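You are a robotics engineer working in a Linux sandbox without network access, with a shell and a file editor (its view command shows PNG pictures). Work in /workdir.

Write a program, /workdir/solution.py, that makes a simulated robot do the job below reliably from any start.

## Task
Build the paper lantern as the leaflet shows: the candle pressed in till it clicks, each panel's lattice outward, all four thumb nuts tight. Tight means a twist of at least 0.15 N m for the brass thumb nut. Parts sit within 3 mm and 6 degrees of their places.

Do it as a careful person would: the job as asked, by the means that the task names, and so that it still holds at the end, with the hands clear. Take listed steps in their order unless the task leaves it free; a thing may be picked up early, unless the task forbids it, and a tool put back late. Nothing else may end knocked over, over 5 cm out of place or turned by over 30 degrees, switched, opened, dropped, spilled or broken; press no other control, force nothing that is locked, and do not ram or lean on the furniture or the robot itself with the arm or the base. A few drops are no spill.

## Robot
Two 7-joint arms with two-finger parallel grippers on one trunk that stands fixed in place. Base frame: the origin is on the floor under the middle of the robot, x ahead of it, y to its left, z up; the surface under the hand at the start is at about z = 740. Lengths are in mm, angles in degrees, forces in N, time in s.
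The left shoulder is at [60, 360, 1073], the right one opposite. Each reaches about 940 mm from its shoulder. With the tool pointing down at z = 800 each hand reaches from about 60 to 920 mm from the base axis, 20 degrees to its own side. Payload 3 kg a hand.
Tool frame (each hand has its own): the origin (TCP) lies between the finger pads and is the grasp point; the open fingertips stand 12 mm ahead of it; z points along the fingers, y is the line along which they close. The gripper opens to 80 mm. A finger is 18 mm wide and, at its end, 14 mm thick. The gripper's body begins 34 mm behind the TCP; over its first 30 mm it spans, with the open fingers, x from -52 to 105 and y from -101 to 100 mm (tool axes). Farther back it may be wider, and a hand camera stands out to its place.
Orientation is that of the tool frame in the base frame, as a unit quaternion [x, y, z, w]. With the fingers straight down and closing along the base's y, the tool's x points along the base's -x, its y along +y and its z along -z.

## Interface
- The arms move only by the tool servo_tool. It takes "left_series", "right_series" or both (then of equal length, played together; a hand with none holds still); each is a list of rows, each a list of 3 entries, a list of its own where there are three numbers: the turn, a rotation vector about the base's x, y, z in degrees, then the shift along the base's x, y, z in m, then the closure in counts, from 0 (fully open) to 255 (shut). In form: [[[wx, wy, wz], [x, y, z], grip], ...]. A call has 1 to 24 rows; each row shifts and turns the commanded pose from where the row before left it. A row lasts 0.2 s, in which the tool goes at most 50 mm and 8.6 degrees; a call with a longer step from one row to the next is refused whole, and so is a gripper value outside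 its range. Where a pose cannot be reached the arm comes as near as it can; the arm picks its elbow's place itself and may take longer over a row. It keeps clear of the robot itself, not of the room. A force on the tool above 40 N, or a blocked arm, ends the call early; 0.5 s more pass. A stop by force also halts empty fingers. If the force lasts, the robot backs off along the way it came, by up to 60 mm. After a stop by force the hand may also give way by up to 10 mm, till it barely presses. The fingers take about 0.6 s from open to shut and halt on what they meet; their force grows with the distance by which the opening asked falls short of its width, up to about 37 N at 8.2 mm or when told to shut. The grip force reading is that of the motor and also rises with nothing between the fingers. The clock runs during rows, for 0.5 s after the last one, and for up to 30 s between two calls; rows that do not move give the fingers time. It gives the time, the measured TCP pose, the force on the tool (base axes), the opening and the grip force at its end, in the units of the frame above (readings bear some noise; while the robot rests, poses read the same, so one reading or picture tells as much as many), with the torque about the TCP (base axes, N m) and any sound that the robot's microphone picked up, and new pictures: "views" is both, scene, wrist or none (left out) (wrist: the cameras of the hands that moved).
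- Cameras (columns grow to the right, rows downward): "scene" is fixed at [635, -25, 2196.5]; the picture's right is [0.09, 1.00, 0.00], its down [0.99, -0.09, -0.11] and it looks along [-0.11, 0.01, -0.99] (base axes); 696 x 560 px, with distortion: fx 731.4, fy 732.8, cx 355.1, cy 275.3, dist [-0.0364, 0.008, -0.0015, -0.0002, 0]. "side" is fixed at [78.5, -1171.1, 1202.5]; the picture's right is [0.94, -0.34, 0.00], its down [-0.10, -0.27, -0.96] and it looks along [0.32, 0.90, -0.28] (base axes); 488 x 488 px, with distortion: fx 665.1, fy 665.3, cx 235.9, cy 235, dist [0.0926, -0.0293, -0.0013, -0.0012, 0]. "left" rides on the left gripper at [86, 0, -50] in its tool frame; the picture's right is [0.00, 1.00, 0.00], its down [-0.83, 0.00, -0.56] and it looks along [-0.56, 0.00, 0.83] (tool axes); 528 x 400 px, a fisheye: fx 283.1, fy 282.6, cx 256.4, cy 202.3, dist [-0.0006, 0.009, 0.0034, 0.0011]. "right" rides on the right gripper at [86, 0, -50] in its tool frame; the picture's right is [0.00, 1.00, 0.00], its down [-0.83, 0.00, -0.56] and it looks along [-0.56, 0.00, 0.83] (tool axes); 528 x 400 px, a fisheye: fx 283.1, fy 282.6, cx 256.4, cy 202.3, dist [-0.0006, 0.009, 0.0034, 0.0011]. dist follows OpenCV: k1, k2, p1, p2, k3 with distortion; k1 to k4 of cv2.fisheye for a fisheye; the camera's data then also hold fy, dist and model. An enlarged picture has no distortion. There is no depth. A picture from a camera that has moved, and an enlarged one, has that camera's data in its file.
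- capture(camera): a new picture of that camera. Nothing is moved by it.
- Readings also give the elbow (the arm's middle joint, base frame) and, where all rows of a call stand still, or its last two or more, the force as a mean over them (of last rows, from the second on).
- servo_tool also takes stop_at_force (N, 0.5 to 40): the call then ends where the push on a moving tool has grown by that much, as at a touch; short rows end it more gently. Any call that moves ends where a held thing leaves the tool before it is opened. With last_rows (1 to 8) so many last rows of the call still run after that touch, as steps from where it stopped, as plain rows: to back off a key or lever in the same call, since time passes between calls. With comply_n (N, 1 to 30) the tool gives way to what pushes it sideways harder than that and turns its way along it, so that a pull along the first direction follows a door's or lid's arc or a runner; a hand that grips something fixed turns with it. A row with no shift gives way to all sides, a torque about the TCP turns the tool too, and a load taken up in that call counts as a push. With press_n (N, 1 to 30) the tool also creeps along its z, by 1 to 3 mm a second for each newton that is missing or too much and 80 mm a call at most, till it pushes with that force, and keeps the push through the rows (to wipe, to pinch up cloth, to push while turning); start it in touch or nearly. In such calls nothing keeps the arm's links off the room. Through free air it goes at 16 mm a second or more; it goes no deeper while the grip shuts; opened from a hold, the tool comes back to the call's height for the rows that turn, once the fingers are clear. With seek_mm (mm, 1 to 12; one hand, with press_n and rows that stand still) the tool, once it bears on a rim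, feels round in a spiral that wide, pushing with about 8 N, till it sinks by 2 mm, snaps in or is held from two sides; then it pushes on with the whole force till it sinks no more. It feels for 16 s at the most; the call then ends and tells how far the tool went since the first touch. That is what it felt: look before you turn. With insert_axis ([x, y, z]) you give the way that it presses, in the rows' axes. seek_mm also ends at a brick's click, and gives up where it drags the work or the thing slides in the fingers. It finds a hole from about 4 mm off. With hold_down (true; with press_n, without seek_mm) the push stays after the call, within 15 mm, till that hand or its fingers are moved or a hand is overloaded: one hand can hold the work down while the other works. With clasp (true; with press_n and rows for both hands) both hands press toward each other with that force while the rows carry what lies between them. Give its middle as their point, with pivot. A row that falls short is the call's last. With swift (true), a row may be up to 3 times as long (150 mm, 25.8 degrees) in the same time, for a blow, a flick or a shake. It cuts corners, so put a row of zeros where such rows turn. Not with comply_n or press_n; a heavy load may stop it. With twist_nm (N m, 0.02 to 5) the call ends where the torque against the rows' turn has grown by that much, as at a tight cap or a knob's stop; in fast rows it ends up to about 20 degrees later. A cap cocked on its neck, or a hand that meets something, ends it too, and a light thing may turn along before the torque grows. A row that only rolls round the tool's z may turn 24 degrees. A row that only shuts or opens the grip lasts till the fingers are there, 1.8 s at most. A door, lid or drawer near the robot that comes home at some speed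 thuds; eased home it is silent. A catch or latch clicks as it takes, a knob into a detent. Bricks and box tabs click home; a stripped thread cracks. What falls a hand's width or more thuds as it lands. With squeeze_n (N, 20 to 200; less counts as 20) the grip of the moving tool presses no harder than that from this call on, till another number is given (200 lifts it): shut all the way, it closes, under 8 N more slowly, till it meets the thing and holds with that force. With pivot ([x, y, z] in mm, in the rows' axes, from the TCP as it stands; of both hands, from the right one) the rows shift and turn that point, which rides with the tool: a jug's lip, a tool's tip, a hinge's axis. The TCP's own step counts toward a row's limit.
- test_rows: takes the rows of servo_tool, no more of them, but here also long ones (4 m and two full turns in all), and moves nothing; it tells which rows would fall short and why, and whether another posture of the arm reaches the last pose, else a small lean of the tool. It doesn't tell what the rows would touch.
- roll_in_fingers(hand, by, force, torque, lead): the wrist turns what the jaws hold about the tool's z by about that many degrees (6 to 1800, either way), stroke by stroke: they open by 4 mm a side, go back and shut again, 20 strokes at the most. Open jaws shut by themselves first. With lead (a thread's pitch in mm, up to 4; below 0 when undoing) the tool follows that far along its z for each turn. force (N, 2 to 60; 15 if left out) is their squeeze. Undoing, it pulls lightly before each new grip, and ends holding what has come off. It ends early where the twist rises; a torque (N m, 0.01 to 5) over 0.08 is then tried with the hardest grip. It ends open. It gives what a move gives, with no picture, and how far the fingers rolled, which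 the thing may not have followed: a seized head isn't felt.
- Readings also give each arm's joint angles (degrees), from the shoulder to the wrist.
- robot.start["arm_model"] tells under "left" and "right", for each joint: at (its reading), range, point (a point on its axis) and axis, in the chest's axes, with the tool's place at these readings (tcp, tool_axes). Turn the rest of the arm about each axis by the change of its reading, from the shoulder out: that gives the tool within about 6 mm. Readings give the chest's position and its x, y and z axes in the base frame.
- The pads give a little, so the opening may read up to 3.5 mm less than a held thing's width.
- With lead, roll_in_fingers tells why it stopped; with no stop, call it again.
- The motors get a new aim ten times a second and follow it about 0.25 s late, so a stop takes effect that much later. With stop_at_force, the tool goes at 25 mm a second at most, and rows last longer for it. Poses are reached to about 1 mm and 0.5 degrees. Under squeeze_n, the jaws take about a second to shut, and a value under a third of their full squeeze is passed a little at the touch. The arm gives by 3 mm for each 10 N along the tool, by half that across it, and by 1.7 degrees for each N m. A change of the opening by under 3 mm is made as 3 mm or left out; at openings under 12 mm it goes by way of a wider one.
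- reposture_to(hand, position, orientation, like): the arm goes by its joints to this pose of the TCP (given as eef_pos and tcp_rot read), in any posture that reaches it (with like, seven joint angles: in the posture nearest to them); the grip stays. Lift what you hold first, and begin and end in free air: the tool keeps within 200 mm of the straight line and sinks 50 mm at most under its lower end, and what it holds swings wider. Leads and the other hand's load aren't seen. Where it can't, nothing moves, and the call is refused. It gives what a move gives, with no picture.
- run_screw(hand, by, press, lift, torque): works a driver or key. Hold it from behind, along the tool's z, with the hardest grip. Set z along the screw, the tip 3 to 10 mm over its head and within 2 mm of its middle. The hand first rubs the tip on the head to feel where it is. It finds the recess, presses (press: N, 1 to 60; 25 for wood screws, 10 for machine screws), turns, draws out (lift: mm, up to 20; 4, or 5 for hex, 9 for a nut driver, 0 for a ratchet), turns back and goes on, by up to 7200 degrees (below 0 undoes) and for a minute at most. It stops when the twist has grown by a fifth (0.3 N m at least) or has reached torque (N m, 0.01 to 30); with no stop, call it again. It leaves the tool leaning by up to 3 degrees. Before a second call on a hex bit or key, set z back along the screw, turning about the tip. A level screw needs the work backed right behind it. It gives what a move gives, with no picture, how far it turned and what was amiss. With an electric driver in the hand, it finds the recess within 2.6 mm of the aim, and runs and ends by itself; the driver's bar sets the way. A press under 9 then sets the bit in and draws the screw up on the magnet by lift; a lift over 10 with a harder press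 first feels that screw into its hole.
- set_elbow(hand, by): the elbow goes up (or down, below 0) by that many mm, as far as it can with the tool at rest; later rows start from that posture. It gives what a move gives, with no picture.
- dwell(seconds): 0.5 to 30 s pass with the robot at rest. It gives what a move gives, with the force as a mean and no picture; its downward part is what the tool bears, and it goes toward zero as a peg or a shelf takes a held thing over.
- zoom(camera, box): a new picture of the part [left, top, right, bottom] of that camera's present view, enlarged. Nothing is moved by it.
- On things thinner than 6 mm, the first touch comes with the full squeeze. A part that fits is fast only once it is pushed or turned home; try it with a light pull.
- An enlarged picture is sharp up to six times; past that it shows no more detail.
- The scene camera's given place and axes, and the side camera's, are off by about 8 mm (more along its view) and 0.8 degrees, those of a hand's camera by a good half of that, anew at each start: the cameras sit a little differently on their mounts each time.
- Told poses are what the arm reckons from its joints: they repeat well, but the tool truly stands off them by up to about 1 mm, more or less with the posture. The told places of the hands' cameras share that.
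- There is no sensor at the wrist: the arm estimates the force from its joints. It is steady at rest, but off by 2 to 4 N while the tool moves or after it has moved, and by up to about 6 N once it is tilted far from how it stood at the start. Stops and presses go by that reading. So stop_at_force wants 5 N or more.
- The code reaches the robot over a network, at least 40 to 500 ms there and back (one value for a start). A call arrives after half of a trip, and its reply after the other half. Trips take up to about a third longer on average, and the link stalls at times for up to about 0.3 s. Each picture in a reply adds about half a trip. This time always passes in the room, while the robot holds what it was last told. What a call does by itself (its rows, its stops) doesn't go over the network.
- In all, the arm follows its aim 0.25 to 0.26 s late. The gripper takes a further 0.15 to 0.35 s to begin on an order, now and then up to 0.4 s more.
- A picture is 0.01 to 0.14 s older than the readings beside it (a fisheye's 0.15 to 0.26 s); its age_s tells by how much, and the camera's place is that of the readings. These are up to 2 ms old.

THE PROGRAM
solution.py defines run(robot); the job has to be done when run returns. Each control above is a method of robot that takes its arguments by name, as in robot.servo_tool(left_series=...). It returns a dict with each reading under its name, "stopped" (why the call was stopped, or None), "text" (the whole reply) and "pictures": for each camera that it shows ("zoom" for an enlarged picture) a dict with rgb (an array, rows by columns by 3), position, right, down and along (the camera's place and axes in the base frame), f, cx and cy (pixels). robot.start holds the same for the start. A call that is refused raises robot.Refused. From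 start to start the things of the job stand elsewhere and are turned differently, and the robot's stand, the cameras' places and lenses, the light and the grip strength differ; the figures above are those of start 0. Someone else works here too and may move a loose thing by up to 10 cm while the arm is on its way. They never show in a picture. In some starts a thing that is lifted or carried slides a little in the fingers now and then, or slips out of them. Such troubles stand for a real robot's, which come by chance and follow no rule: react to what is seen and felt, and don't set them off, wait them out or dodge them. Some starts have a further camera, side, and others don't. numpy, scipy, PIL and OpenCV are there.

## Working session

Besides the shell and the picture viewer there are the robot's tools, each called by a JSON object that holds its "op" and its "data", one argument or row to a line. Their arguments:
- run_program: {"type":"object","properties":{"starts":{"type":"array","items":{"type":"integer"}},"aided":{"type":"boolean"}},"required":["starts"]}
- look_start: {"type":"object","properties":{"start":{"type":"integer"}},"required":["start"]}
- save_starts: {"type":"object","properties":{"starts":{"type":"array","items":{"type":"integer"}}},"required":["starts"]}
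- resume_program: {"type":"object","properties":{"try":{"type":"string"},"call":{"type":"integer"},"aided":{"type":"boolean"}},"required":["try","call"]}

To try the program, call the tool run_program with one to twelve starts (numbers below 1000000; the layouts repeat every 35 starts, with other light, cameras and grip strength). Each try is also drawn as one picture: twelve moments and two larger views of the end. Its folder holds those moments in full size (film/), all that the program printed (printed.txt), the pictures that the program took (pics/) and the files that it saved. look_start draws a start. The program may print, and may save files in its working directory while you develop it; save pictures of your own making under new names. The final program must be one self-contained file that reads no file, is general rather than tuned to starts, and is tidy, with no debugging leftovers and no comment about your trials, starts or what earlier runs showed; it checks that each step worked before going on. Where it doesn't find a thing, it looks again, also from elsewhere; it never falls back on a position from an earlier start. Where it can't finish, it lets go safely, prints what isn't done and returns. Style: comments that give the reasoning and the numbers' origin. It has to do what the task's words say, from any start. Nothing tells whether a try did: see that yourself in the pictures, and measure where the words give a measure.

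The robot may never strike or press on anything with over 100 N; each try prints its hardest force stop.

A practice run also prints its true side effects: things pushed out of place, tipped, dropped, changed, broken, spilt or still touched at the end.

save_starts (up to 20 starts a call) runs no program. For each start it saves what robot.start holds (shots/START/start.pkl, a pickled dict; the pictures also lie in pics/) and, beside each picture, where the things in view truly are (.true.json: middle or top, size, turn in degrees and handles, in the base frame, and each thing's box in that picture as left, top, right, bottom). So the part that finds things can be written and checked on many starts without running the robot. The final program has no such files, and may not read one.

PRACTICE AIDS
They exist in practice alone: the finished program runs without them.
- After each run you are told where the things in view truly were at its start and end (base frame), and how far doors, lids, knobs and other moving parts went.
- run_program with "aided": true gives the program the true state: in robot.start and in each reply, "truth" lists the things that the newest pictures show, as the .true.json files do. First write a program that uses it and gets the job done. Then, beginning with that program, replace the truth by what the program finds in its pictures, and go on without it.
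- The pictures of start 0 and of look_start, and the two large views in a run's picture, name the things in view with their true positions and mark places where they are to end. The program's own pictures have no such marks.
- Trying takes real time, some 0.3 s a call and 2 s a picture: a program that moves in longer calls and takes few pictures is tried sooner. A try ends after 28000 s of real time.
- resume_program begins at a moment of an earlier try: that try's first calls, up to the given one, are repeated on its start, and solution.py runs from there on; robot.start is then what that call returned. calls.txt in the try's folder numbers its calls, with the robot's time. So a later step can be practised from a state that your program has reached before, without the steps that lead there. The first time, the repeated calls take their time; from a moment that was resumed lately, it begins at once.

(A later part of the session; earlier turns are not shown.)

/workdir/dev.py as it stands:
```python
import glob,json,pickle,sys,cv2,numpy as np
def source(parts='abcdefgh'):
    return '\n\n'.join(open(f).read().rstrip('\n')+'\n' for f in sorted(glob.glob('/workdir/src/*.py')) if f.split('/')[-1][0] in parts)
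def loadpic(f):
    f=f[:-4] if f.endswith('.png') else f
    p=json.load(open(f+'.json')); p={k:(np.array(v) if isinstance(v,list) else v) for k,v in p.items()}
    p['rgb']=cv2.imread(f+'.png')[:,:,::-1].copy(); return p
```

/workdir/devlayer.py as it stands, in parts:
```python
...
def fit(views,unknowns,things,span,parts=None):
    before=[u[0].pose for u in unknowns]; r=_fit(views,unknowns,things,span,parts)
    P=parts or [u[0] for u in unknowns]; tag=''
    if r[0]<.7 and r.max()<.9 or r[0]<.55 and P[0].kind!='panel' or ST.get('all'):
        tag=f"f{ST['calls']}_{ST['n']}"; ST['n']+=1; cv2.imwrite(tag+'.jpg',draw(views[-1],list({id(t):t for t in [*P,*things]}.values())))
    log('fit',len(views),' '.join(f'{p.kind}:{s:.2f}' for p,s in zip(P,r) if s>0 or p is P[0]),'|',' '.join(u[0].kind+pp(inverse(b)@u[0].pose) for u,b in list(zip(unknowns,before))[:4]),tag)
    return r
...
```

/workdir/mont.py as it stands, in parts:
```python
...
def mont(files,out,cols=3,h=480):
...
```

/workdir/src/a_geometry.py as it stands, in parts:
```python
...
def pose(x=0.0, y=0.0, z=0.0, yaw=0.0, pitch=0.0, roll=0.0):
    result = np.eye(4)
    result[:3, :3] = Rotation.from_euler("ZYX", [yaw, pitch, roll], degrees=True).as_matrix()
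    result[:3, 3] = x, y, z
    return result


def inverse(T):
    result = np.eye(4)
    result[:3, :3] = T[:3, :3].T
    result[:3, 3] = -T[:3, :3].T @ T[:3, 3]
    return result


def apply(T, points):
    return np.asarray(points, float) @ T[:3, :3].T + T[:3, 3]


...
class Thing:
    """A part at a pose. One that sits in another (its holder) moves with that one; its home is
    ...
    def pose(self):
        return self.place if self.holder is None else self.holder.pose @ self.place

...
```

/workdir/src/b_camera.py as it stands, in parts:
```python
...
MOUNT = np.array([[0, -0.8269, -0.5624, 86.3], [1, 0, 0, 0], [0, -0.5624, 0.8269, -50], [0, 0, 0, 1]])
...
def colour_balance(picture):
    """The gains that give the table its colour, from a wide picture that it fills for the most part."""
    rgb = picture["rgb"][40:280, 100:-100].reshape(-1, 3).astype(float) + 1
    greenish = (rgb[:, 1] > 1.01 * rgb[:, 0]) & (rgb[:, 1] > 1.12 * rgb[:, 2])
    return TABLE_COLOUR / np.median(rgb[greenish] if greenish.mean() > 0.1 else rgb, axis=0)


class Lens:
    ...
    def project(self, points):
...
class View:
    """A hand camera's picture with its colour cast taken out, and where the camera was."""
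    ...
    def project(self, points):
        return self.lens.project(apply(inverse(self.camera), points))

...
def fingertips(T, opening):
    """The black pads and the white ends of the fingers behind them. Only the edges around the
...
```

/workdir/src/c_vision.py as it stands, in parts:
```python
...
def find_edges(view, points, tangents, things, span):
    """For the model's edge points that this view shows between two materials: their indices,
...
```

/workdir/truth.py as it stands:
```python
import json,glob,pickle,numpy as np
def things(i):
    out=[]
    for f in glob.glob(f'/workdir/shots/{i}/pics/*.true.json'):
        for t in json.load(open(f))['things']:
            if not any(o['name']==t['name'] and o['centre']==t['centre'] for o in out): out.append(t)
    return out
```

```bash
cd /workdir && cat src/g_job.py
```

```text
# ---------------------------------------------------------------------------------------------
# Taking a part and setting it down
# ---------------------------------------------------------------------------------------------

# Over its grip, where the hand stops to measure a part.
HOVER = {"base": 150, "candle": 70, "post": 60, "panel": 60, "frame": 120, "nut": 70}
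# How a part may lie in the fingers other than planned, along and about the tool's axes.
IN_HAND = {"base": (1.5, 0.5, 1, 1, 1, 3), "candle": (2, 0.4, 2, 0.5, 3, 0.5), "post": (2, 0.4, 1.5, 0.3, 2, 0.3),
           "panel": (0.7, 0.7, 0.3, 0.4, 0.5, 0.1), "frame": (1, 1, 1, 1, 1, 1), "nut": (1.5, 0.5, 1.5, 0, 0, 0)}
# With no more than this left to go, a part is in and may be let go.
NEARLY_HOME = {"candle": 6, "post": 7, "panel": 20, "frame": 5, "nut": 9}
# Where a part is tried when it doesn't go in at the measured place.
NUDGES = [(0, 0), (0, 0), (1, 0), (-1, 0), (0, 1), (0, -1)]


class NoWay(Setback):
    """No grip takes a part from where it is to where it belongs."""


class Lost(Setback):
    """A part has left the fingers."""


class GiveUp(Exception):
    """The job cannot be finished."""


class Fitter(Bench):
    def __init__(self, robot):
        super().__init__(robot)
        self.work_spot = None
        self.grip = self.origin = None   # of the part that was taken last

    def plan(self, things, choices, seats):
        """The best arm, thing, grip and seat. seats: gives the seats for an arm and a thing."""
        plans = []
        for thing in things:
            obstacles = self.obstacles(thing)
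            for arm in self.arms:
                if np.linalg.norm(thing.pose[:2, 3] - arm.shoulder[:2]) < 950:
                    plans += [(*plan, arm, thing) for plan in plans_for(arm, thing, choices, seats(arm, thing), obstacles)]
        for _, grip, seat, arm, thing in sorted(plans, key=lambda plan: plan[0])[:12]:
            start, end, kind = thing.pose @ grip.place, seat.pose @ grip.place, thing.kind
            lifted, lined_up = raised(start, self.lift(thing)), raised(end, seat.heights(kind)[0])
            coming = route(arm, arm.aim, arm.pulled_in(raised(start, HOVER[kind])), grip.opening, self.obstacles())
            going = route(arm, lifted, lined_up, grip.width, self.obstacles(thing), thing, grip.place)
            if coming and going and self.use(arm).would_follow([*coming, start, *going, end]):
                return arm, thing, grip, seat
        raise NoWay(f"no grip takes the {things[0].kind} to its place")

    def lift(self, thing):
        """How far a part has to rise to be free of what it stands in."""
        return LINE_UP[thing.kind][0] if thing.sits_in(self.base) else 25

    def inspect(self, arm, thing):
        """Measures a part from where the hand is; tells whether it is there."""
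        view = arm.zoom(thing.corners(), 14)
        if not self.measure([view], thing):
            return False
        if thing.kind == "post":
            turn = groove_turn([view], thing, self.things)
            if turn is None:
                turn = self.look_over(arm, thing, groove_turn, [(turn, 1000, 86) for turn in (0, -90, 80)])
            thing.turn_round(turn)
        return True

    def look_over(self, arm, thing, judge, lookouts):
        """Looks at a part from one place after another till the views tell which way round it is."""
        views = []
        for lookout in lookouts:
            self.go(arm, arm.lookout(thing.middle(), *lookout))
            views.append(arm.zoom(thing.corners(), 14))
            if not self.measure(views[-1:], thing):
                self.find_again(arm, thing)
                views = []
            turn = judge(views, thing, self.things)
            if turn is not None:
                return turn
        raise Setback(f"the views don't tell which way round the {thing.kind} is")

    def take(self, things, choices, seats):
        """Picks one of the things up; gives the arm, the thing and its seat."""
        measured = None
        for _ in range(6):
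            arm, thing, grip, seat = self.plan(things, choices, seats)
            kind, planned = thing.kind, thing.pose
            arm.open_to(grip.opening)
            hover = arm.pulled_in(raised(planned @ grip.place, HOVER[kind]))
            if np.linalg.norm(hover[:3, 3] - arm.aim[:3, 3]) > 10 or np.abs(turn_between(hover, arm.aim)).max() > 8:
                self.go(arm, hover)
            elif measured is thing:
                break
            if not self.inspect(arm, thing):
                self.find_again(arm, thing)
                if kind == "candle":
                    raise Setback("the candle has been moved")
                continue
            measured = thing
            if distance(planned, thing.pose) < 2 and np.abs(turn_between(planned, thing.pose)).max() < 5:
                break
        else:
            raise Setback(f"the {kind} doesn't stay where it is seen")
        self.grasp(arm, thing, grip)
        return arm, thing, seat

    def grasp(self, arm, thing, grip):
        # A part in a slot is approached and drawn along its own lean, or it would drag its stand.
        kind, target = thing.kind, thing.pose @ grip.place
        axis = thing.pose[:3, 2] if thing.holder else np.array([0.0, 0.0, 1.0])
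        arm.steer_to(pose(*22 * axis) @ target, tolerance=0.7)
        if arm.move(pose(*target[:3, 3] - arm.hand.pose[:3, 3]) @ arm.aim, 5, stop_at_force=8):
            raise Setback(f"the fingers met something on their way to the {kind}")
        arm.open_to(0, squeeze_n=25 if kind == "candle" else 200)   # wax is spared the full grip
        if abs(arm.opening - grip.width) > 3.5:
            arm.open_to(grip.opening)
            raise Setback(f"the fingers closed to {arm.opening} mm, not on the {kind}")
        height = self.lift(thing)
        self.grip, self.origin = grip, Seat(thing.home if thing.holder else thing.place, thing.holder)
        # The pads centre the part between them and square it; along them it stays as it stood.
        offset = apply(inverse(target), arm.hand.pose[:3, 3]) * [1, 0, 1]
        thing.holder, thing.place = arm.hand, pose(*-offset) @ inverse(grip.place)
        gripped_at = arm.aim
        arm.travel(line(gripped_at, pose(*height * axis) @ gripped_at, 8))
        if kind != "panel" and not self.gauge_load(arm, thing):
            arm.move(gripped_at, 5, stop_at_force=6)
            self.release(arm, thing, self.origin)
            raise Setback(f"the {kind} did not lie in the fingers as it should")

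    def aimed(self, seat):
        """The seat, shifted and turned with the posts around it, which have play in their sockets."""
        tops = np.array([apply(post.place, (0, 0, POST_LENGTH))[:2] for post in self.posts_at(seat)])
        if not len(tops):
            return seat.pose
        places = PITCH * np.sign(tops)
        a, b = places - places.mean(0), tops - tops.mean(0)
        turn = np.degrees(np.arctan2((a[:, 0] * b[:, 1] - a[:, 1] * b[:, 0]).sum(), (a * b).sum()))
        return self.base.pose @ pose(*(tops - places).mean(0)) @ turned(seat.place, turn)

    def posts_at(self, seat):
        return [post for post in self.of_kind("post")
                if post.holder is seat.holder is self.base and distance(post.pose, seat.pose) < 95]

    def line_up(self, arm, thing, seat):
        """Measures the held part and its seat in the same picture, so that the camera's errors
        cancel; tells for each of the two whether it is seen. A panel has been gauged before."""
        kind, holder, posts = thing.kind, seat.holder, self.posts_at(seat)
        if kind == "panel" and posts:
            sight = np.concatenate([apply(post.pose, [(14 * i, 14 * j, z) for i, j in CORNERS for z in (100, STUD_TOP)])
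                                    for post in posts])
        else:
            sight = np.r_[thing.corners(), apply(seat.pose, [(28 * i, 28 * j, 0) for i, j in CORNERS])]
        view = arm.zoom(sight)
        before = [(part, part.place) for part in (thing, holder, *posts)]
        for part in (holder, *posts):
            part.settle()
        unknowns = [(holder, (2, 2, 0.4, 0, 0, 1))] + [(post, PLAY["post"]) for post in posts]
        if kind != "panel":
            unknowns.append((thing, IN_HAND[kind], arm.hand.pose))
        parts = [thing, *self.group(holder)]
        shares = dict(zip(parts, fit([view], unknowns, self.things, 4, parts)))
        held, there = shares[thing] > SEEN, max(shares[part] for part in posts or [holder]) > SEEN
        holder.settle()
        if not (held and there):
            for part, place in before:
                part.place = place
        return held, there

    def gauge_load(self, arm, thing):
        """Measures how a part lies in the fingers, where it may have slid; tells whether it is seen."""
        views = [arm.zoom(thing.corners())]
        if thing.kind == "panel":   # what counts is its lower edge, which is seen end on
            end = 54 * np.sign(apply(inverse(thing.pose), views[0].camera[:3, 3])[0])
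            views.append(arm.zoom(apply(thing.pose, [(end, -6, 0), (end, 6, 0), (end, 0, 60), (1.1 * end, 0, 0)])))
        start, best = thing.place, (SEEN, None)
        for slack in (1, 4):
            freedom = np.multiply(IN_HAND[thing.kind], (slack, 1, slack, 1, slack, 1))
            share = fit(views, [(thing, freedom, arm.hand.pose)], self.things, 3 * slack)[0]
            if share > best[0]:
                best = share + 0.05, thing.place
            thing.place = start
            if share > 0.85:
                break
        thing.place = start if best[1] is None else best[1]
        return best[1] is not None

    def show_to_camera(self, arm, thing, seat):
        """A dark panel shows well against the bare table only, so it is gauged there on its way."""
        over, obstacles = raised(seat.pose @ inverse(thing.place), 185), self.obstacles(thing)
        seen = apply(thing.place, [(x, y, z) for x in (-60, 60) for y in (-12, 12) for z in (0, 40, 80)])
        seen = seen[seen[:, 0] > seen[:, 0].mean()]   # the camera's end of it

        def merit(T):
            origin = (T @ MOUNT)[:3, 3]
            rays = unit(apply(T, seen) - origin)
            spots = origin + rays * ((TABLE - origin[2]) / rays[:, 2:])
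            cells = np.clip((spots[:, :2] - GRID[0, 0]) / CELL, 0, np.array(GRID.shape[:2]) - 1).astype(int)
            bare = self.table[tuple(cells.T)] & (cast(origin, rays, self.others(thing))[0] == GREEN)
            clear = arm.reaches(T) and min(room(arm, T, arm.opening, obstacles),
                                           load_room(thing, T @ thing.place, obstacles)) > 15
            return bare.mean() + 2 * clear - (distance(T, over) + distance(T, arm.aim)) / 4000

        self.go(arm, max((pose(x, y) @ over for x in range(-180, 181, 60) for y in range(-180, 181, 60)), key=merit))
        if not self.gauge_load(arm, thing):
            raise Setback("the panel is not seen in the fingers")

    def lower(self, arm, thing, seat, nudge):
        """One go at setting the held part into its seat; tells whether it is in."""
        kind, heights = thing.kind, seat.heights(thing.kind)
        if kind == "panel":
            self.show_to_camera(arm, thing, seat)
        target = seat.pose @ inverse(thing.place)
        self.go(arm, raised(target, heights[0]))
        for height in heights:
            if height != heights[0] and arm.sink_to(raised(target, height), 6) > 3:
                break
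            if seat.holder is not None:
                held, there = self.line_up(arm, thing, seat)
                if not (held and there):
                    arm.travel(line(arm.aim, raised(arm.aim, heights[0] - height), 8))
                    if not there:
                        self.find_again(arm, seat.holder)
                    elif kind != "panel" and not self.gauge_load(arm, thing):
                        raise Setback(f"the {kind} is not seen in the fingers")
                    return False
            target = self.aimed(seat) @ pose(*nudge) @ inverse(thing.place)
            arm.steer_to(raised(target, height), thing.place[:3, 3], 0.35 if seat.holder else 3)
        else:
            left = arm.sink_to(raised(target, -5), 6) - 5
            if seat.in_lantern and kind != "nut" and 4 < left < heights[-1] - 9:   # it has entered, but rubs
                left = arm.sink_to(raised(target, -5), 10) - 5
            if arm.reply["stopped"] and left < (NEARLY_HOME[kind] if seat.in_lantern else 6) and self.holds(arm):
                return True
        self.check_hold(arm)
        arm.travel(line(arm.aim, raised(arm.aim, target[2, 3] + heights[0] - arm.hand.pose[2, 3]), 8))
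        return False

    def holds(self, arm):
        return arm.opening > self.grip.width - 3.5 and "left the tool" not in (arm.reply["stopped"] or "")

    def check_hold(self, arm):
        thing = self.load(arm)
        if thing is not None and not self.holds(arm):
            raise Lost(f"the {thing.kind} has slipped from the fingers")

    def look_for_dropped(self, arm, thing):
        """A part that has slipped from the fingers may be back in its stand, or on the table."""
        T = thing.pose
        thing.hand_to(None)
        arm.open_to(self.grip.opening)
        self.rise_clear(arm)
        self.use(arm)
        views = []
        near = self.field & (np.linalg.norm(GRID - T[:2, 3], axis=-1) < 200)
        for turn in (0, -70, 70):
            self.go(arm, arm.lookout(T[:3, 3], turn, 1080))
            views.append(arm.look())
            thing.holder, thing.place, thing.home = self.origin.holder, self.origin.place, self.origin.place
            if self.measure(views, thing, 8, SEEN + 0.1):
                return
            thing.holder = None
            if self.origin.holder is None and self.spot(views, thing, near):
                return
        self.things.remove(thing)
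        raise GiveUp(f"the {thing.kind} that was dropped is not to be seen")

    def put(self, arm, thing, seat):
        """Sets the held part into its seat, or else back where it came from."""
        for goal in (seat, self.origin):
            for nudge in NUDGES:
                try:
                    done = self.lower(arm, thing, goal, nudge)
                except Lost:
                    raise
                except Setback as setback:
                    self.check_hold(arm)
                    print("Setback:", setback)
                    self.rise_clear(arm)
                    continue
                if done and goal is seat:
                    return
                if done:
                    self.release(arm, thing, goal)
                    raise Setback(f"the {thing.kind} doesn't go into its place")
        raise GiveUp(f"the {thing.kind} goes neither into its place nor back")

    def release(self, arm, thing, seat):
        thing.holder, thing.place, thing.home = seat.holder, seat.place, seat.place
        arm.open_to(self.grip.opening)
        self.rise(arm, HOVER[thing.kind])

    def rise_clear(self, arm):
        """Straight up, till the hand and what it holds are over everything."""
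        load = self.load(arm)
        lowest = arm.aim[2, 3] - 35 if load is None else load.corners()[:, 2].min()
        if lowest < CLEAR_HEIGHT - 5:
            self.rise(arm, CLEAR_HEIGHT - lowest)

    def rise(self, arm, height):
        arm.travel([arm.pulled_in(T) for T in line(arm.aim, raised(arm.aim, height), 15)])

    def carry(self, things, choices, seats):
        arm, thing, seat = self.take(things, choices, seats)
        self.put(arm, thing, seat)
        self.release(arm, thing, seat)
        return arm, thing, seat

    # ---- Making room

    def clearance(self, without):
        """From each cell to the table's edge or to the nearest clutter, low thing and tall thing."""
        gaps = {True: [], False: []}
        for thing in self.others(without):
            gaps[bool(thing.corners()[:, 2].max() > TABLE + 50)].append(self.gap_to(thing))
        far = [np.full(GRID.shape[:2], 999.0)]
        return (ndimage.distance_transform_edt(self.table) * CELL,
                np.min(gaps[False] + far, 0), np.min(gaps[True] + far, 0))

    def free_seats(self, arm, thing):
        """Places on the table, clear of the work spot, from which the part can be taken for fitting."""
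        edge, low, tall = self.clearance(thing)
        reach = np.linalg.norm(GRID - arm.shoulder[:2], axis=-1)
        fine = ((edge > 70) & (low > 70) & (tall > 110) & (reach > 380) & (reach < 640)
                & (np.linalg.norm(GRID - self.work_spot[:2, 3], axis=-1) > 240))
        costs = np.where(fine, np.linalg.norm(GRID - thing.pose[:2, 3], axis=-1) / 300 + 60 / (1 + low), np.inf)
        obstacles, seats = self.obstacles(thing), []
        while len(seats) < 6 and costs.min() < np.inf:
            cell = np.unravel_index(costs.argmin(), costs.shape)
            spot = pose(*GRID[cell], TABLE)
            if thing.kind == "candle":
                places = [spot @ pose(yaw=arm.heading(spot) + turn) @ LYING for turn in (-90, 0, 90, 180)]
            else:
                places = [spot @ pose(yaw=yaw_of(thing.pose) + arm.heading(spot) - arm.heading(thing.pose))]
            seats += [Seat(place, cost=costs[cell]) for place in places
                      if any(column_room(arm, place @ grip.place, grip.opening, obstacles) > 5
                             for grip in GRIPS[thing.kind][::3])]
            costs[np.linalg.norm(GRID - GRID[cell], axis=-1) < 70] = np.inf
        return seats

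    def move_aside(self, things):
        """What is out of easy reach is fetched with the arm all but straight."""
        try:
            for longest in (EASY_STRETCH, FULL_STRETCH):
                for arm in self.arms:
                    arm.longest = longest
                try:
                    return self.carry(things, ANY_GRIPS[things[0].kind], self.free_seats)
                except NoWay:
                    if longest == FULL_STRETCH:
                        raise
        finally:
            for arm in self.arms:
                arm.longest = EASY_STRETCH

    def choose_work_spot(self, stuck):
        """Where both arms reach all corners of the lantern with upright tools and the hands have
        room beside the stands, near the base and with few small parts in the way. stuck: those
        that can't be moved yet."""
        gaps = [ndimage.distance_transform_edt(self.table) * CELL - 115, GRID[..., 0] - 420]
        gaps += [650 - np.linalg.norm(GRID - arm.shoulder[:2], axis=-1) for arm in self.arms]
        gaps += [self.gap_to(thing) - 170 for thing in self.things if thing.kind in ("post stand", "panel stand", "frame")]
        merit = np.minimum(np.min(gaps, 0), 10) - np.linalg.norm(GRID - self.base.pose[:2, 3], axis=-1) / 50
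        for thing in self.of_kind("nut") + self.of_kind("candle"):
            gap = self.gap_to(thing)
            merit -= (gap < 120) * (1000 if thing in stuck else 8) + (gap < 170) * 8
        spot = pose(*GRID[np.unravel_index(merit.argmax(), merit.shape)], TABLE)
        # The last joint lacks a sixth of a full turn. With the base square to the arm that brings
        # the panels, that gap falls between two sides of the lantern.
        heading = self.nearest_arm(self.of_kind("panel stand")[0].pose).heading(spot)
        yaw = yaw_of(self.base.pose)
        return spot @ pose(yaw=yaw + (heading - yaw + 45) % 90 - 45)
```

```bash
cd /workdir && cat src/h_lantern.py; cat devlayer.py; cat build.py; cat t_sv.py
```

```text
# ---------------------------------------------------------------------------------------------
# The leaflet's steps
# ---------------------------------------------------------------------------------------------

CANDLE_SEAT = 32.5   # the cup's floor, over the table
FRAME_SEAT = BASE_TOP + POST_LENGTH
NUT_SEAT = FRAME_SEAT + FRAME_THICKNESS
TIGHT = 0.25         # N m; the task asks for 0.15, and the pads slip from about 0.3 on
SURELY_TIGHT = 0.2   # as measured, to about 0.04


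class Lantern(Fitter):
    def __init__(self, robot):
        super().__init__(robot)
        self.fitted = []
        self.panels_sorted = False

    def loose(self, kind):
        return [thing for thing in self.of_kind(kind) if thing not in self.fitted]

    def vacant(self, kind, places):
        """Seats at those of these places on the base where no such part is fitted yet."""
        seats = [Seat(place, self.base) for place in places]
        taken = [thing.pose for thing in self.fitted if thing.kind == kind]
        return lambda arm, thing: [seat for seat in seats if all(distance(seat.pose, T) > 30 for T in taken)]

    def fit_part(self, kind, places):
        """Takes a loose part to a vacant place; one that is out of reach for that is moved first."""
        try:
            arm, thing, seat = self.take(self.loose(kind), GRIPS[kind], self.vacant(kind, places))
        except NoWay:
            if kind not in ANY_GRIPS:
                raise
            self.move_aside(self.loose(kind))
            return None, None, None
        self.put(arm, thing, seat)
        return arm, thing, seat

    def confirm(self, arm, thing, seat):
        """The picture has to show the part in its seat, well within the task's 3 mm and 6 degrees."""
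        if not self.inspect(arm, thing):
            raise Setback(f"the {thing.kind} is not seen in its place")
        if distance(thing.pose, seat.pose) > 2.5 or np.linalg.norm(turn_between(thing.pose, seat.pose)) > 5:
            raise Setback(f"the {thing.kind} is not in its place")
        self.fitted.append(thing)

    def clear_work_spot(self, kinds, radius):
        """Moves such parts away that lie this near to it; gives one that can't be moved, if any."""
        for thing in self.things:
            if thing.kind in kinds and distance(thing.pose, self.work_spot) < radius + 20 * (thing.kind == "candle"):
                try:
                    self.move_aside([thing])
                except NoWay:
                    return thing
        return None

    def place_base(self):
        """The base is carried to where there is room to build on it."""
        stuck = []
        while not stuck or stuck[-1] is not None:
            self.work_spot = self.choose_work_spot(stuck)
            stuck.append(self.clear_work_spot(("nut", "candle"), 125))
            if stuck[-1] in stuck[:-1]:
                raise Setback("there is no room for the lantern")
        arm, *_ = self.carry([self.base], GRIPS["base"], lambda arm, thing: [Seat(self.work_spot)])
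        if not self.inspect(arm, self.base):
            self.find_again(arm, self.base)
        for arm in sorted(self.arms, key=lambda other: other is not arm):
            self.calibrate(self.use(arm))
        self.fitted.append(self.base)
        self.clear_work_spot(("nut",), 175)   # beside the finished lantern the hand would have no room

    def fit_candle(self):
        candle, = self.of_kind("candle")
        if candle.holder is None:
            arm = self.use(self.nearest_arm(candle.pose))
            # From right over its middle both ends are in sight; far away, the camera gets there
            # with the hand turned round.
            turns = (0, -90, 80) if distance(candle.pose, pose(*arm.shoulder)) < 700 else (-180, -140, -195)
            turn = self.look_over(arm, candle, wick_turn, [(turn, 985, 0) for turn in turns])
            candle.pose = candle.pose @ pose(z=CANDLE_LENGTH / 2, roll=turn) @ pose(z=-CANDLE_LENGTH / 2)
            arm, _, seat = self.fit_part("candle", [pose(z=CANDLE_SEAT, yaw=yaw) for yaw in ALL_ROUND])
            if arm is None:
                return
            self.release(arm, candle, seat)
        self.press_candle(self.use(self.nearest_arm(candle.pose)), candle)

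    def press_candle(self, arm, candle):
        """With the fingertips, which stay apart for the wick, harder each time till it clicks."""
        arm.open_to(10)
        self.go(arm, arm.lookout(candle.middle(), 0, TABLE + CANDLE_SEAT + CANDLE_LENGTH + 50))
        if not self.inspect(arm, candle):
            self.find_again(arm, self.base)
            raise Setback("the candle is not seen in its cup")
        top = apply(candle.pose, (0, 0, CANDLE_LENGTH))
        touch = tool(*top[:2], top[2] + 12, tool_yaw(arm.aim))
        arm.steer_to(raised(touch, 10), tolerance=1)
        for force in (12, 20, 28, 36):
            arm.sink_to(raised(touch, -16), force)
            if arm.reply.get("heard"):
                self.fitted.append(candle)
                break
        self.rise(arm, 50)
        if candle not in self.fitted:
            raise Setback("the candle did not click")

    def fit_post(self):
        places = [pose(PITCH * i, PITCH * j, BASE_TOP, np.degrees(np.arctan2(-j, -i)) - 45) for i, j in CORNERS]
        arm, post, seat = self.fit_part("post", places)
        self.release(arm, post, seat)
        self.confirm(arm, post, seat)

    def sort_out_panels(self):
        """Sees which face of each panel bears the lattice, from before the stand."""
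        panels = self.of_kind("panel")
        arm = self.use(self.nearest_arm(panels[0].holder.pose))
        self.go(arm, arm.lookout(panels[0].holder.middle(), 0, 1050, 240))
        view = arm.zoom(np.concatenate([panel.corners() for panel in panels]))
        seen = self.measure([view], panels[0].holder)
        for panel in panels:
            turn = lattice_turn([view], panel, self.things) if seen else None
            if turn is None:
                turn = self.look_over(arm, panel, lattice_turn, [(turn, 1020, 200) for turn in (-50, 50, -100)])
            panel.turn_round(turn)
        self.panels_sorted = True

    def fit_panel(self):
        if not self.panels_sorted:
            self.sort_out_panels()
        arm, panel, seat = self.fit_part("panel", [pose(yaw=90 * k) @ pose(0, -PITCH, BASE_TOP) for k in range(4)])
        self.release(arm, panel, seat)
        self.confirm(arm, panel, seat)

    def fit_frame(self):
        arm, frame, seat = self.fit_part("frame", [pose(z=FRAME_SEAT, yaw=90 * k) for k in range(4)])
        if arm:
            self.release(arm, frame, seat)
            self.confirm(arm, frame, seat)

    def fit_nut(self):
        if not self.loose("nut"):
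            self.add(Thing("nut", pose(z=TABLE)))
        places = [pose(PITCH * i, PITCH * j, NUT_SEAT, yaw) for i, j in CORNERS for yaw in (0, 120, 240)]
        arm, nut, seat = self.fit_part("nut", places)
        if arm is None:
            return
        nut.holder, nut.place, nut.home = seat.holder, seat.place, seat.place
        try:
            self.tighten(arm, seat)
        finally:
            self.release(arm, nut, seat)
        self.confirm(arm, nut, seat)

    def tighten(self, arm, seat):
        """The nut stands some seven turns over the frame. The first two catch the thread; the
        fingers then go down to where it will end. Rolling doesn't feel a nut that is tight
        already, so the twist is measured whenever it may be."""
        low = (seat.pose @ self.grip.place)[2, 3] + 1
        for turns in range(2, 14, 2):
            stopped = arm.roll(720, TIGHT)
            if "nothing" in stopped:
                raise Setback("the nut has left its stud")
            if (stopped or turns >= 8) and self.twist(arm) > SURELY_TIGHT:
                return
            if arm.hand.pose[2, 3] > low + 1.5:
                arm.sink_to(pose(z=low), 6)
        raise Setback("the nut doesn't get tight")

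    def twist(self, arm):
        """Turns the nut on in small steps with the hardest grip; gives the twist that it bore."""
        at_rest, twist = arm.mean_torque(), 0.0
        arm.open_to(0, squeeze_n=200)
        for _ in range(8):
            arm.follow([turned(arm.aim, -4)] * 2)
            twist = arm.mean_torque() - at_rest
            if twist > SURELY_TIGHT:
                break
        arm.open_to(self.grip.opening)
        return twist

    def build(self):
        self.attempt(self.survey, lambda: self.surveyed, 3)
        for kind, count, step in (("base", 1, self.place_base), ("candle", 1, self.fit_candle),
                                  ("post", 4, self.fit_post), ("panel", 4, self.fit_panel),
                                  ("frame", 1, self.fit_frame), ("nut", 4, self.fit_nut)):
            self.attempt(step, lambda: self.count(kind) == count, 2 * count + 4)

    def count(self, kind):
        return sum(thing.kind == kind for thing in self.fitted)

    def attempt(self, step, done, tries):
        for _ in range(tries):
            try:
                step()
            except (Setback, self.robot.Refused) as setback:
                print("Setback:", setback)
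                for arm in self.arms:
                    if self.load(arm) and not self.holds(arm):
                        self.look_for_dropped(arm, self.load(arm))
                    elif self.load(arm):
                        raise GiveUp("still holding")
                    self.rise_clear(arm)
                if any(thing.holder is self.base for thing in self.loose("nut")):
                    raise GiveUp("a nut is not confirmed")
            if done():
                return
        raise GiveUp("a step failed again and again")

    def leave(self):
        """Sets down what is still held, and takes the hands away."""
        for arm in self.arms:
            try:
                self.rise_clear(arm)
                self.park(arm)
            except (Setback, self.robot.Refused) as setback:
                print("Setback:", setback)

    def report(self):
        missing = [f"{count - self.count(kind)} of {count} {kind}" for kind, count in
                   (("candle", 1), ("post", 4), ("panel", 4), ("frame", 1), ("nut", 4)) if self.count(kind) < count]
        print("Not fitted: " + ", ".join(missing) if missing else "The lantern is built.")


def run(robot):
    lantern = Lantern(robot)
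    try:
        lantern.build()
    except (GiveUp, Setback, robot.Refused) as reason:
        print("Giving up:", reason)
    lantern.leave()
    lantern.report()
import time,traceback,functools,pickle,warnings
warnings.simplefilter('ignore')
np.set_printoptions(precision=2,suppress=True,linewidth=250)
LOG=open('log.txt','w',buffering=1); ST=dict(calls=0,t=0,depth=0,n=0,job=None)
def log(*a): print(f"{ST['calls']:4d} {ST['t']:6.0f}"+'  '*ST['depth'],*a,file=LOG)
def pp(T):
    e=Rotation.from_matrix(T[:3,:3]).as_euler('ZYX',degrees=True)
    return '(%.1f %.1f %.1f|%.1f %.1f %.1f)'%(*T[:3,3],*e)
def sh(x):
    if isinstance(x,Seat): return 'seat'+pp(x.pose)
    if isinstance(x,Thing): return x.kind+pp(x.pose)
    if isinstance(x,Arm): return x.name
    if isinstance(x,Grip): return f'grip{pp(x.place)}c{x.cost:.1f}'
    if isinstance(x,np.ndarray): return pp(x) if x.shape==(4,4) else (str(x) if x.size<17 else '')
    if isinstance(x,tuple): return ' '.join(sh(y) for y in x)
    if isinstance(x,(float,np.floating)): return f'{x:.2f}'
    if isinstance(x,(int,str,bool,np.bool_,np.integer)) or x is None: return str(x)
    return ''
def draw(view,things):
    im=np.clip(view.rgb,0,255).astype(np.uint8)[:,:,::-1].copy()
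    for t in things:
        if not len(t.edge_points): continue
        T=t.pose; P=apply(T,t.edge_points); G=t.edge_tangents@T[:3,:3].T
        e=find_edges(view,P,G,things,0.8)
        if e is None: continue
        for (u,v),w in zip(view.project(P[e[0]]),e[4]): cv2.circle(im,(int(round(u)),int(round(v))),0 if view.lens.focal[0]<500 else 1,(255,255,0) if w>0 else (255,0,255),-1)
    return im
def traced(f,name,enter=False):
    @functools.wraps(f)
    def g(*a,**k):
        if enter: log('>',name,*[sh(x) for x in a]); ST['depth']+=1
        try: r=f(*a,**k)
        except Setback as e:
            if not getattr(e,'told',0): log('!!',name,e); e.told=1
            raise
        finally:
            if enter: ST['depth']-=1
        if not enter or r is not None: log(name,*[sh(x) for x in a if not enter],'=>',sh(r))
        return r
    return g
for c,names in ((Bench,'survey calibrate find_again find_anywhere'),(Fitter,'grasp put lower release move_aside look_over look_for_dropped'),(Lantern,'place_base fit_candle press_candle fit_post fit_panel fit_frame fit_nut tighten')):
    for n in names.split():
        if hasattr(c,n): setattr(c,n,traced(getattr(c,n),n,True))
for c,names in ((Fitter,'plan line_up gauge_load choose_work_spot'),(Arm,'sink_to'),(Lantern,'confirm twist')):
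    for n in names.split(): setattr(c,n,traced(getattr(c,n),n))
for n in 'groove_turn wick_turn lattice_turn'.split(): globals()[n]=traced(globals()[n],n)
_search=search
def search(views,group,others,where):
    r=_search(views,group,others,where); log('search',sh(group[0]),f'{r:.2f}'); return r
_fit=fit
def fit(views,unknowns,things,span,parts=None):
    before=[u[0].pose for u in unknowns]; r=_fit(views,unknowns,things,span,parts)
    P=parts or [u[0] for u in unknowns]; tag=''
    if r[0]<.7 and r.max()<.9 or r[0]<.55 and P[0].kind!='panel' or ST.get('all'):
        tag=f"f{ST['calls']}_{ST['n']}"; ST['n']+=1; cv2.imwrite(tag+'.jpg',draw(views[-1],list({id(t):t for t in [*P,*things]}.values())))
    log('fit',len(views),' '.join(f'{p.kind}:{s:.2f}' for p,s in zip(P,r) if s>0 or p is P[0]),'|',' '.join(u[0].kind+pp(inverse(b)@u[0].pose) for u,b in list(zip(unknowns,before))[:4]),tag)
    return r
_steer=Arm.steer_to
def steer_to(s,target,point=(0,0,0),tolerance=0.35):
    c=ST['calls']; _steer(s,target,point,tolerance); log('steer',ST['calls']-c,'miss',apply(target,point)-apply(s.hand.pose,point),'lag',s.aim[:3,3]-s.hand.pose[:3,3],'q7',s.reply[s.name+'_joint angles'][6],round(s.wrist_turn(s.aim)),'stretch',round(s.stretch(s.aim)))
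Arm.steer_to=steer_to
class Spy:
    def __init__(s,r): s._r=r; s.start=r.start; s.Refused=r.Refused
    def __getattr__(s,n):
        f=getattr(s._r,n)
        def g(**k):
            r=f(**k); ST['calls']+=1; ST['t']=r.get('time_s',ST['t'])
            if n=='test_rows':
                if any('fall short' in key for key in r): log('test_rows',r['text'][:300].replace('\n',' '))
            elif n=='roll_in_fingers': h=k['hand']; log('roll',r['stopped'],r.get('fingers rolled'),r.get('strokes'),r[h+'_eef_pos'],'F',r[h+'_ft_force'],'T',r[h+'_ft_torque'],r.get('heard'))
            elif (r.get('stopped') and 'stop_at_force' not in k) or r.get('heard'): log('STOP',r.get('stopped'),'heard',r.get('heard'))
            elif r.get('stopped'): h='left' if 'left_series' in k else 'right'; log('touch',r['stopped'][:18],'' if 'changed by as much' in r['stopped'] else r['stopped'],'F',r[h+'_ft_force'],'T',r[h+'_ft_torque'],'o',r[h+'_opening'])
            if 0: h='left' if 'left_series' in k else 'right'; log('shut',r[h+'_opening'],r[h+'_finger_force'])
            return r
        return g
_init=Lantern.__init__
def init(s,r): _init(s,r); ST['job']=s
Lantern.__init__=init
_run=run
def run(robot):
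    t=time.time()
    try: _run(Spy(robot))
    except Exception: log(traceback.format_exc()); print(traceback.format_exc()[-600:])
    for th in ST['job'].things: log('end',sh(th))
    for a in ST['job'].arms: log('mount',pp(inverse(MOUNT)@a.mount.pose))
    print(f"real {time.time()-t:.0f}s cpu {time.process_time():.0f}s sim {ST['t']:.0f}s calls {ST['calls']}")

_lfd=Fitter.look_for_dropped
def lfd(s,arm,thing):
    dump(s,f"state{ST['calls']}.pkl"); return _lfd(s,arm,thing)
Fitter.look_for_dropped=lfd
def dump(s,f):
    D=dict(things=[(t.kind,t.place,t.home,s.things.index(t.holder) if t.holder in s.things else (None if t.holder is None else [a.name for a in s.arms if a.hand is t.holder][0]),t in s.fitted) for t in s.things],
      arms=[(a.mount.pose,a.balance,a.aim,a.closure,vars(a.lens)) for a in s.arms],clutter=s.clutter.astype(np.float32),table=s.table,field=s.field,work=s.work_spot,sorted=s.panels_sorted,
      grip=s.grip and (s.grip.place,s.grip.width),origin=s.origin and (s.origin.place,s.things.index(s.origin.holder) if s.origin.holder else None))
    pickle.dump(D,open(f,'wb'))
_attempt=Lantern.attempt
def attempt(s,step,done,tries):
    def st():
        if s.surveyed: dump(s,f"step{ST['calls']}.pkl")
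        step()
    return _attempt(s,st,done,tries)
Lantern.attempt=attempt
_open=Arm.open_to
def open_to(s,w,**k):
    _open(s,w,**k)
    if w==0: log('shut',s.opening,s.reply[s.name+'_finger_force'])
Arm.open_to=open_to
import sys
from dev import source
s=source()
if len(sys.argv)>1: s+='\n\n'+open('devlayer.py').read()
if len(sys.argv)>2: s+='\n\n'+open(sys.argv[2]).read()
open('solution.py','w').write(s)
# replays the survey of stored runs:  t_sv.py RUN...   (SWAP=1 if the fingertips were the 2nd zoom)
from tw import *
import tw,sys,os,re,time
np.set_printoptions(precision=2,suppress=True,linewidth=220)
def pp(T): return '(%.1f %.1f %.1f|%.2f %.2f %.2f)'%(*T[:3,3],*Rotation.from_matrix(T[:3,:3]).as_euler('xyz',degrees=True))
_fit=tw.fit; OUT=[]
def fit2(views,unk,things,span,parts=None):
    r=_fit(views,unk,things,span,parts); OUT.append(f"{(parts or [unk[0][0]])[0].kind[:7]}:{r[0]:.2f}"); return r
tw.fit=fit2
for run in sys.argv[1:]:
    i=int(run.split('start')[1]); fs=[f for f in sorted(glob.glob(f'runs/{run}/pics/*.png'),key=lambda f:int(f.split('/')[-1].split('_')[0])) if '/000_' not in f][:16]
    if os.environ.get('SWAP'): fs[4],fs[5]=fs[5],fs[4]; fs[10],fs[11]=fs[11],fs[10]
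    class R: start=pickle.load(open(f'shots/{i%35}/start.pkl','rb'))
    b=Bench(R); b.go=lambda *a:None; b.find_again=lambda a,t: OUT.append('AGAIN '+t.kind)
    def nowhere(t): raise Setback('no '+t.kind)
    b.find_anywhere=nowhere
    for a in b.arms:
        a.look=lambda a=a: a.view(loadpic(fs.pop(0))); a.zoom=lambda *x,a=a: a.view(loadpic(fs.pop(0))); a.open_to=lambda w,a=a: setattr(a,'opening',w+.1)
    Y=[]; c=b.calibrate
    def cal(a): c(a); Y.append(pp(b.base.pose))
    b.calibrate=cal; OUT.clear(); t=time.time()
    try: b.survey()
    except Setback as e: OUT.append('FAIL '+str(e))
    W=tworld(i%35); err=[]
    for t_ in b.things:
        if t_.holder is None: err.append(f"{t_.kind[:6]} {min(np.linalg.norm((t_.middle()-w.middle())[:2]) for w in W if w.kind==t_.kind):.1f}")
    print(run,*[pp(a.mount.pose@inverse(MOUNT)) for a in b.arms],'base',*Y,f'{time.time()-t:.0f}s\n  ',*OUT[3:5],*OUT[8:],'\n  ',*err,flush=True)
```

```bash
cd /workdir && ls runs | tail -12; cat tw.py; cat t_fing.py; cat mont.py; ls runs/027_start1/pics | head -40
```

```text
023_start5
024_start0
024_start5
025_start0
025_start3
026_start0
027_start1
027_start2
027_start3
027_start4
027_start5
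027_start7
from dev import *
exec(source())
from truth import things as _things
def tworld(i):
    W=[]; T=_things(i); 
    for t in T:
        x,y,z=t['centre']; n=t['name']; a=t['yaw']
        if n=='lantern base': W.append(Thing('base',pose(x,y,740,a)))
        if n=='lantern top frame': W.append(Thing('frame',pose(x,y,740,a)))
        if n=='brass thumb nut': W.append(Thing('nut',pose(x,y,740,a)))
        if n=='lantern post': W.append(Thing('post',pose(x,y,768,a)))
        if n=='paper panel': W.append(Thing('panel',pose(x,y,748,a)))
        if n=='candle': W.append(Thing('candle',pose(x,y,758,a+180)@pose(pitch=90)@pose(z=-27.5)))
    for k,n,m in (('post stand','lantern post',0),('panel stand','paper panel',0)):
        P=[t for t in T if t['name']==n]; c=np.mean([t['centre'] for t in P],0)
        W.append(Thing(k,pose(c[0],c[1],740,P[0]['yaw'])))
    return W
def draw(view,things,scale=1):
    im=np.clip(view.rgb,0,255).astype(np.uint8)[:,:,::-1].copy()
    if scale!=1: im=cv2.resize(im,None,fx=scale,fy=scale,interpolation=cv2.INTER_CUBIC)
    for t in things:
        T=t.pose; P=apply(T,np.concatenate([s.edge_points for s in t.solids])); G=np.concatenate([s.edge_tangents for s in t.solids])@T[:3,:3].T
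        e=find_edges(view,P,G,things,0.8)
        if e is None: continue
        uv=(view.project(P[e[0]])+.5)*scale-.5
        for (u,v),w in zip(uv,e[4]): cv2.circle(im,(int(round(u)),int(round(v))),0 if scale*view.lens.focal[0]<700 else 1,(255,255,0) if w>0 else (255,0,255),-1)
    return im
def mkgroup(kind):
    t=Thing(kind,pose(600,0,740)); g=[t]
    if kind=='post stand': g+=[Thing('post',pose(30*i,30*j,28),t) for i,j in CORNERS]
    if kind=='panel stand': g+=[Thing('panel',pose(0,y,8),t) for y in(-60,-20,20,60)]
    if kind=='candle': t.pose=pose(600,0,758,pitch=90)
    return g
from tw import *
np.set_printoptions(precision=2,suppress=True,linewidth=200)
def pp(T): return '(%.2f %.2f %.2f|%.2f %.2f %.2f)'%(*T[:3,3],*Rotation.from_matrix(T[:3,:3]).as_euler('xyz',degrees=True))
for st in (0,5):
  for w,fs in (('009_right',('012','016')),('021_left',('024','028'))):
    bal=colour_balance(loadpic(f'runs/024_start{st}/pics/{w}'))
    for f,o in zip(fs,(70.1,20.2)):
        p=loadpic(f'runs/024_start{st}/pics/{f}_zoom.png')
        mount=Thing('camera',MOUNT,solids=[]); v=View(p,mount,bal,[])
        F=fingertips(v.tool,o)
        r=fit([v],[(mount,(4,4,4,0,0,1),np.eye(4))],[],12,[F]); print(st,f,r,pp(mount.pose@inverse(MOUNT)))
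import sys,cv2,numpy as np
def mont(files,out,cols=3,h=480):
    ims=[]
    for f in files:
        im=cv2.imread(f) if isinstance(f,str) else f
        s=h/im.shape[0]; im=cv2.resize(im,None,fx=s,fy=s,interpolation=cv2.INTER_CUBIC if s>1 else cv2.INTER_AREA)
        if isinstance(f,str): cv2.putText(im,f.split('/')[-1][:-4],(4,16),0,0.5,(0,0,255),1)
        ims.append(im)
    w=max(i.shape[1] for i in ims)
    ims=[np.pad(i,((0,h-i.shape[0]),(0,w-i.shape[1]),(0,0))) for i in ims]
    while len(ims)%cols: ims.append(np.zeros_like(ims[0]))
    cv2.imwrite(out,np.vstack([np.hstack(ims[k:k+cols]) for k in range(0,len(ims),cols)]))
if __name__=='__main__':
    mont(sys.argv[4:],sys.argv[1],int(sys.argv[2]),int(sys.argv[3]))
000_left.json
000_left.png
000_right.json
000_right.png
000_scene.json
000_scene.png
000_side.json
000_side.png
004_right.json
004_right.png
006_right.json
006_right.png
010_left.json
010_left.png
013_left.json
013_left.png
017_zoom.json
017_zoom.png
018_zoom.json
018_zoom.png
021_zoom.json
021_zoom.png
023_zoom.json
023_zoom.png
026_zoom.json
026_zoom.png
028_zoom.json
028_zoom.png
035_zoom.json
035_zoom.png
036_zoom.json
036_zoom.png
038_zoom.json
038_zoom.png
041_zoom.json
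041_zoom.png
043_zoom.json
043_zoom.png
046_zoom.json
046_zoom.png
```

```bash
cd /workdir && cat > t_fing2.py <<'E'
from tw import *
from mont import mont
import sys
np.set_printoptions(precision=2,suppress=True,linewidth=200)
def pp(T): return '(%.2f %.2f %.2f|%.2f %.2f %.2f)'%(*T[:3,3],*Rotation.from_matrix(T[:3,:3]).as_euler('xyz',degrees=True))
ims=[]
for st in (1,7,2):
    fs=[f for f in sorted(glob.glob(f'runs/027_start{st}/pics/*.png'),key=lambda f:int(f.split('/')[-1].split('_')[0])) if '/000_' not in f][:16]
    for w,f in ((fs[2],fs[5]),(fs[0],fs[11])):
        bal=colour_balance(loadpic(w[:-4])); p=loadpic(f)
        mount=Thing('camera',MOUNT,solids=[]); v=View(p,mount,bal,[])
        F=fingertips(v.tool,70.1)
        r=fit([v],[(mount,(4,4,4,0,0,1),np.eye(4))],[],12,[F]); print(st,f,r,pp(mount.pose@inverse(MOUNT)),p['rgb'].shape)
        im=np.clip(v.rgb,0,255).astype(np.uint8)[:,:,::-1].copy()
        T=F.pose; P=apply(T,F.edge_points); G=F.edge_tangents@T[:3,:3].T
        e=find_edges(v,P,G,[F],0.8)
        for (u,vv),wt in zip(v.project(P[e[0]]),e[4]): cv2.circle(im,(int(round(u)),int(round(vv))),1,(255,255,0) if wt>0 else (255,0,255),-1)
        ims.append(im)
mont(ims,'m.png',2,300)
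E
python3 t_fing2.py
```

```text
1 runs/027_start1/pics/018_zoom.png [0.86] (-3.56 3.01 5.46|-0.00 0.00 1.72) (528, 528, 3)
1 runs/027_start1/pics/036_zoom.png [0.92] (-5.19 1.60 2.30|0.00 0.00 0.28) (528, 528, 3)
7 runs/027_start7/pics/017_zoom.png [0.56] (2.88 -7.95 0.89|0.00 0.00 0.15) (528, 528, 3)
7 runs/027_start7/pics/035_zoom.png [0.92] (-1.86 -1.06 -6.36|0.00 0.00 -0.62) (528, 528, 3)
2 runs/027_start2/pics/018_zoom.png [0.89] (-0.42 0.44 5.67|0.00 0.00 -0.98) (528, 528, 3)
2 runs/027_start2/pics/036_zoom.png [0.92] (1.78 -1.63 -4.28|-0.00 0.00 0.10) (528, 528, 3)
```

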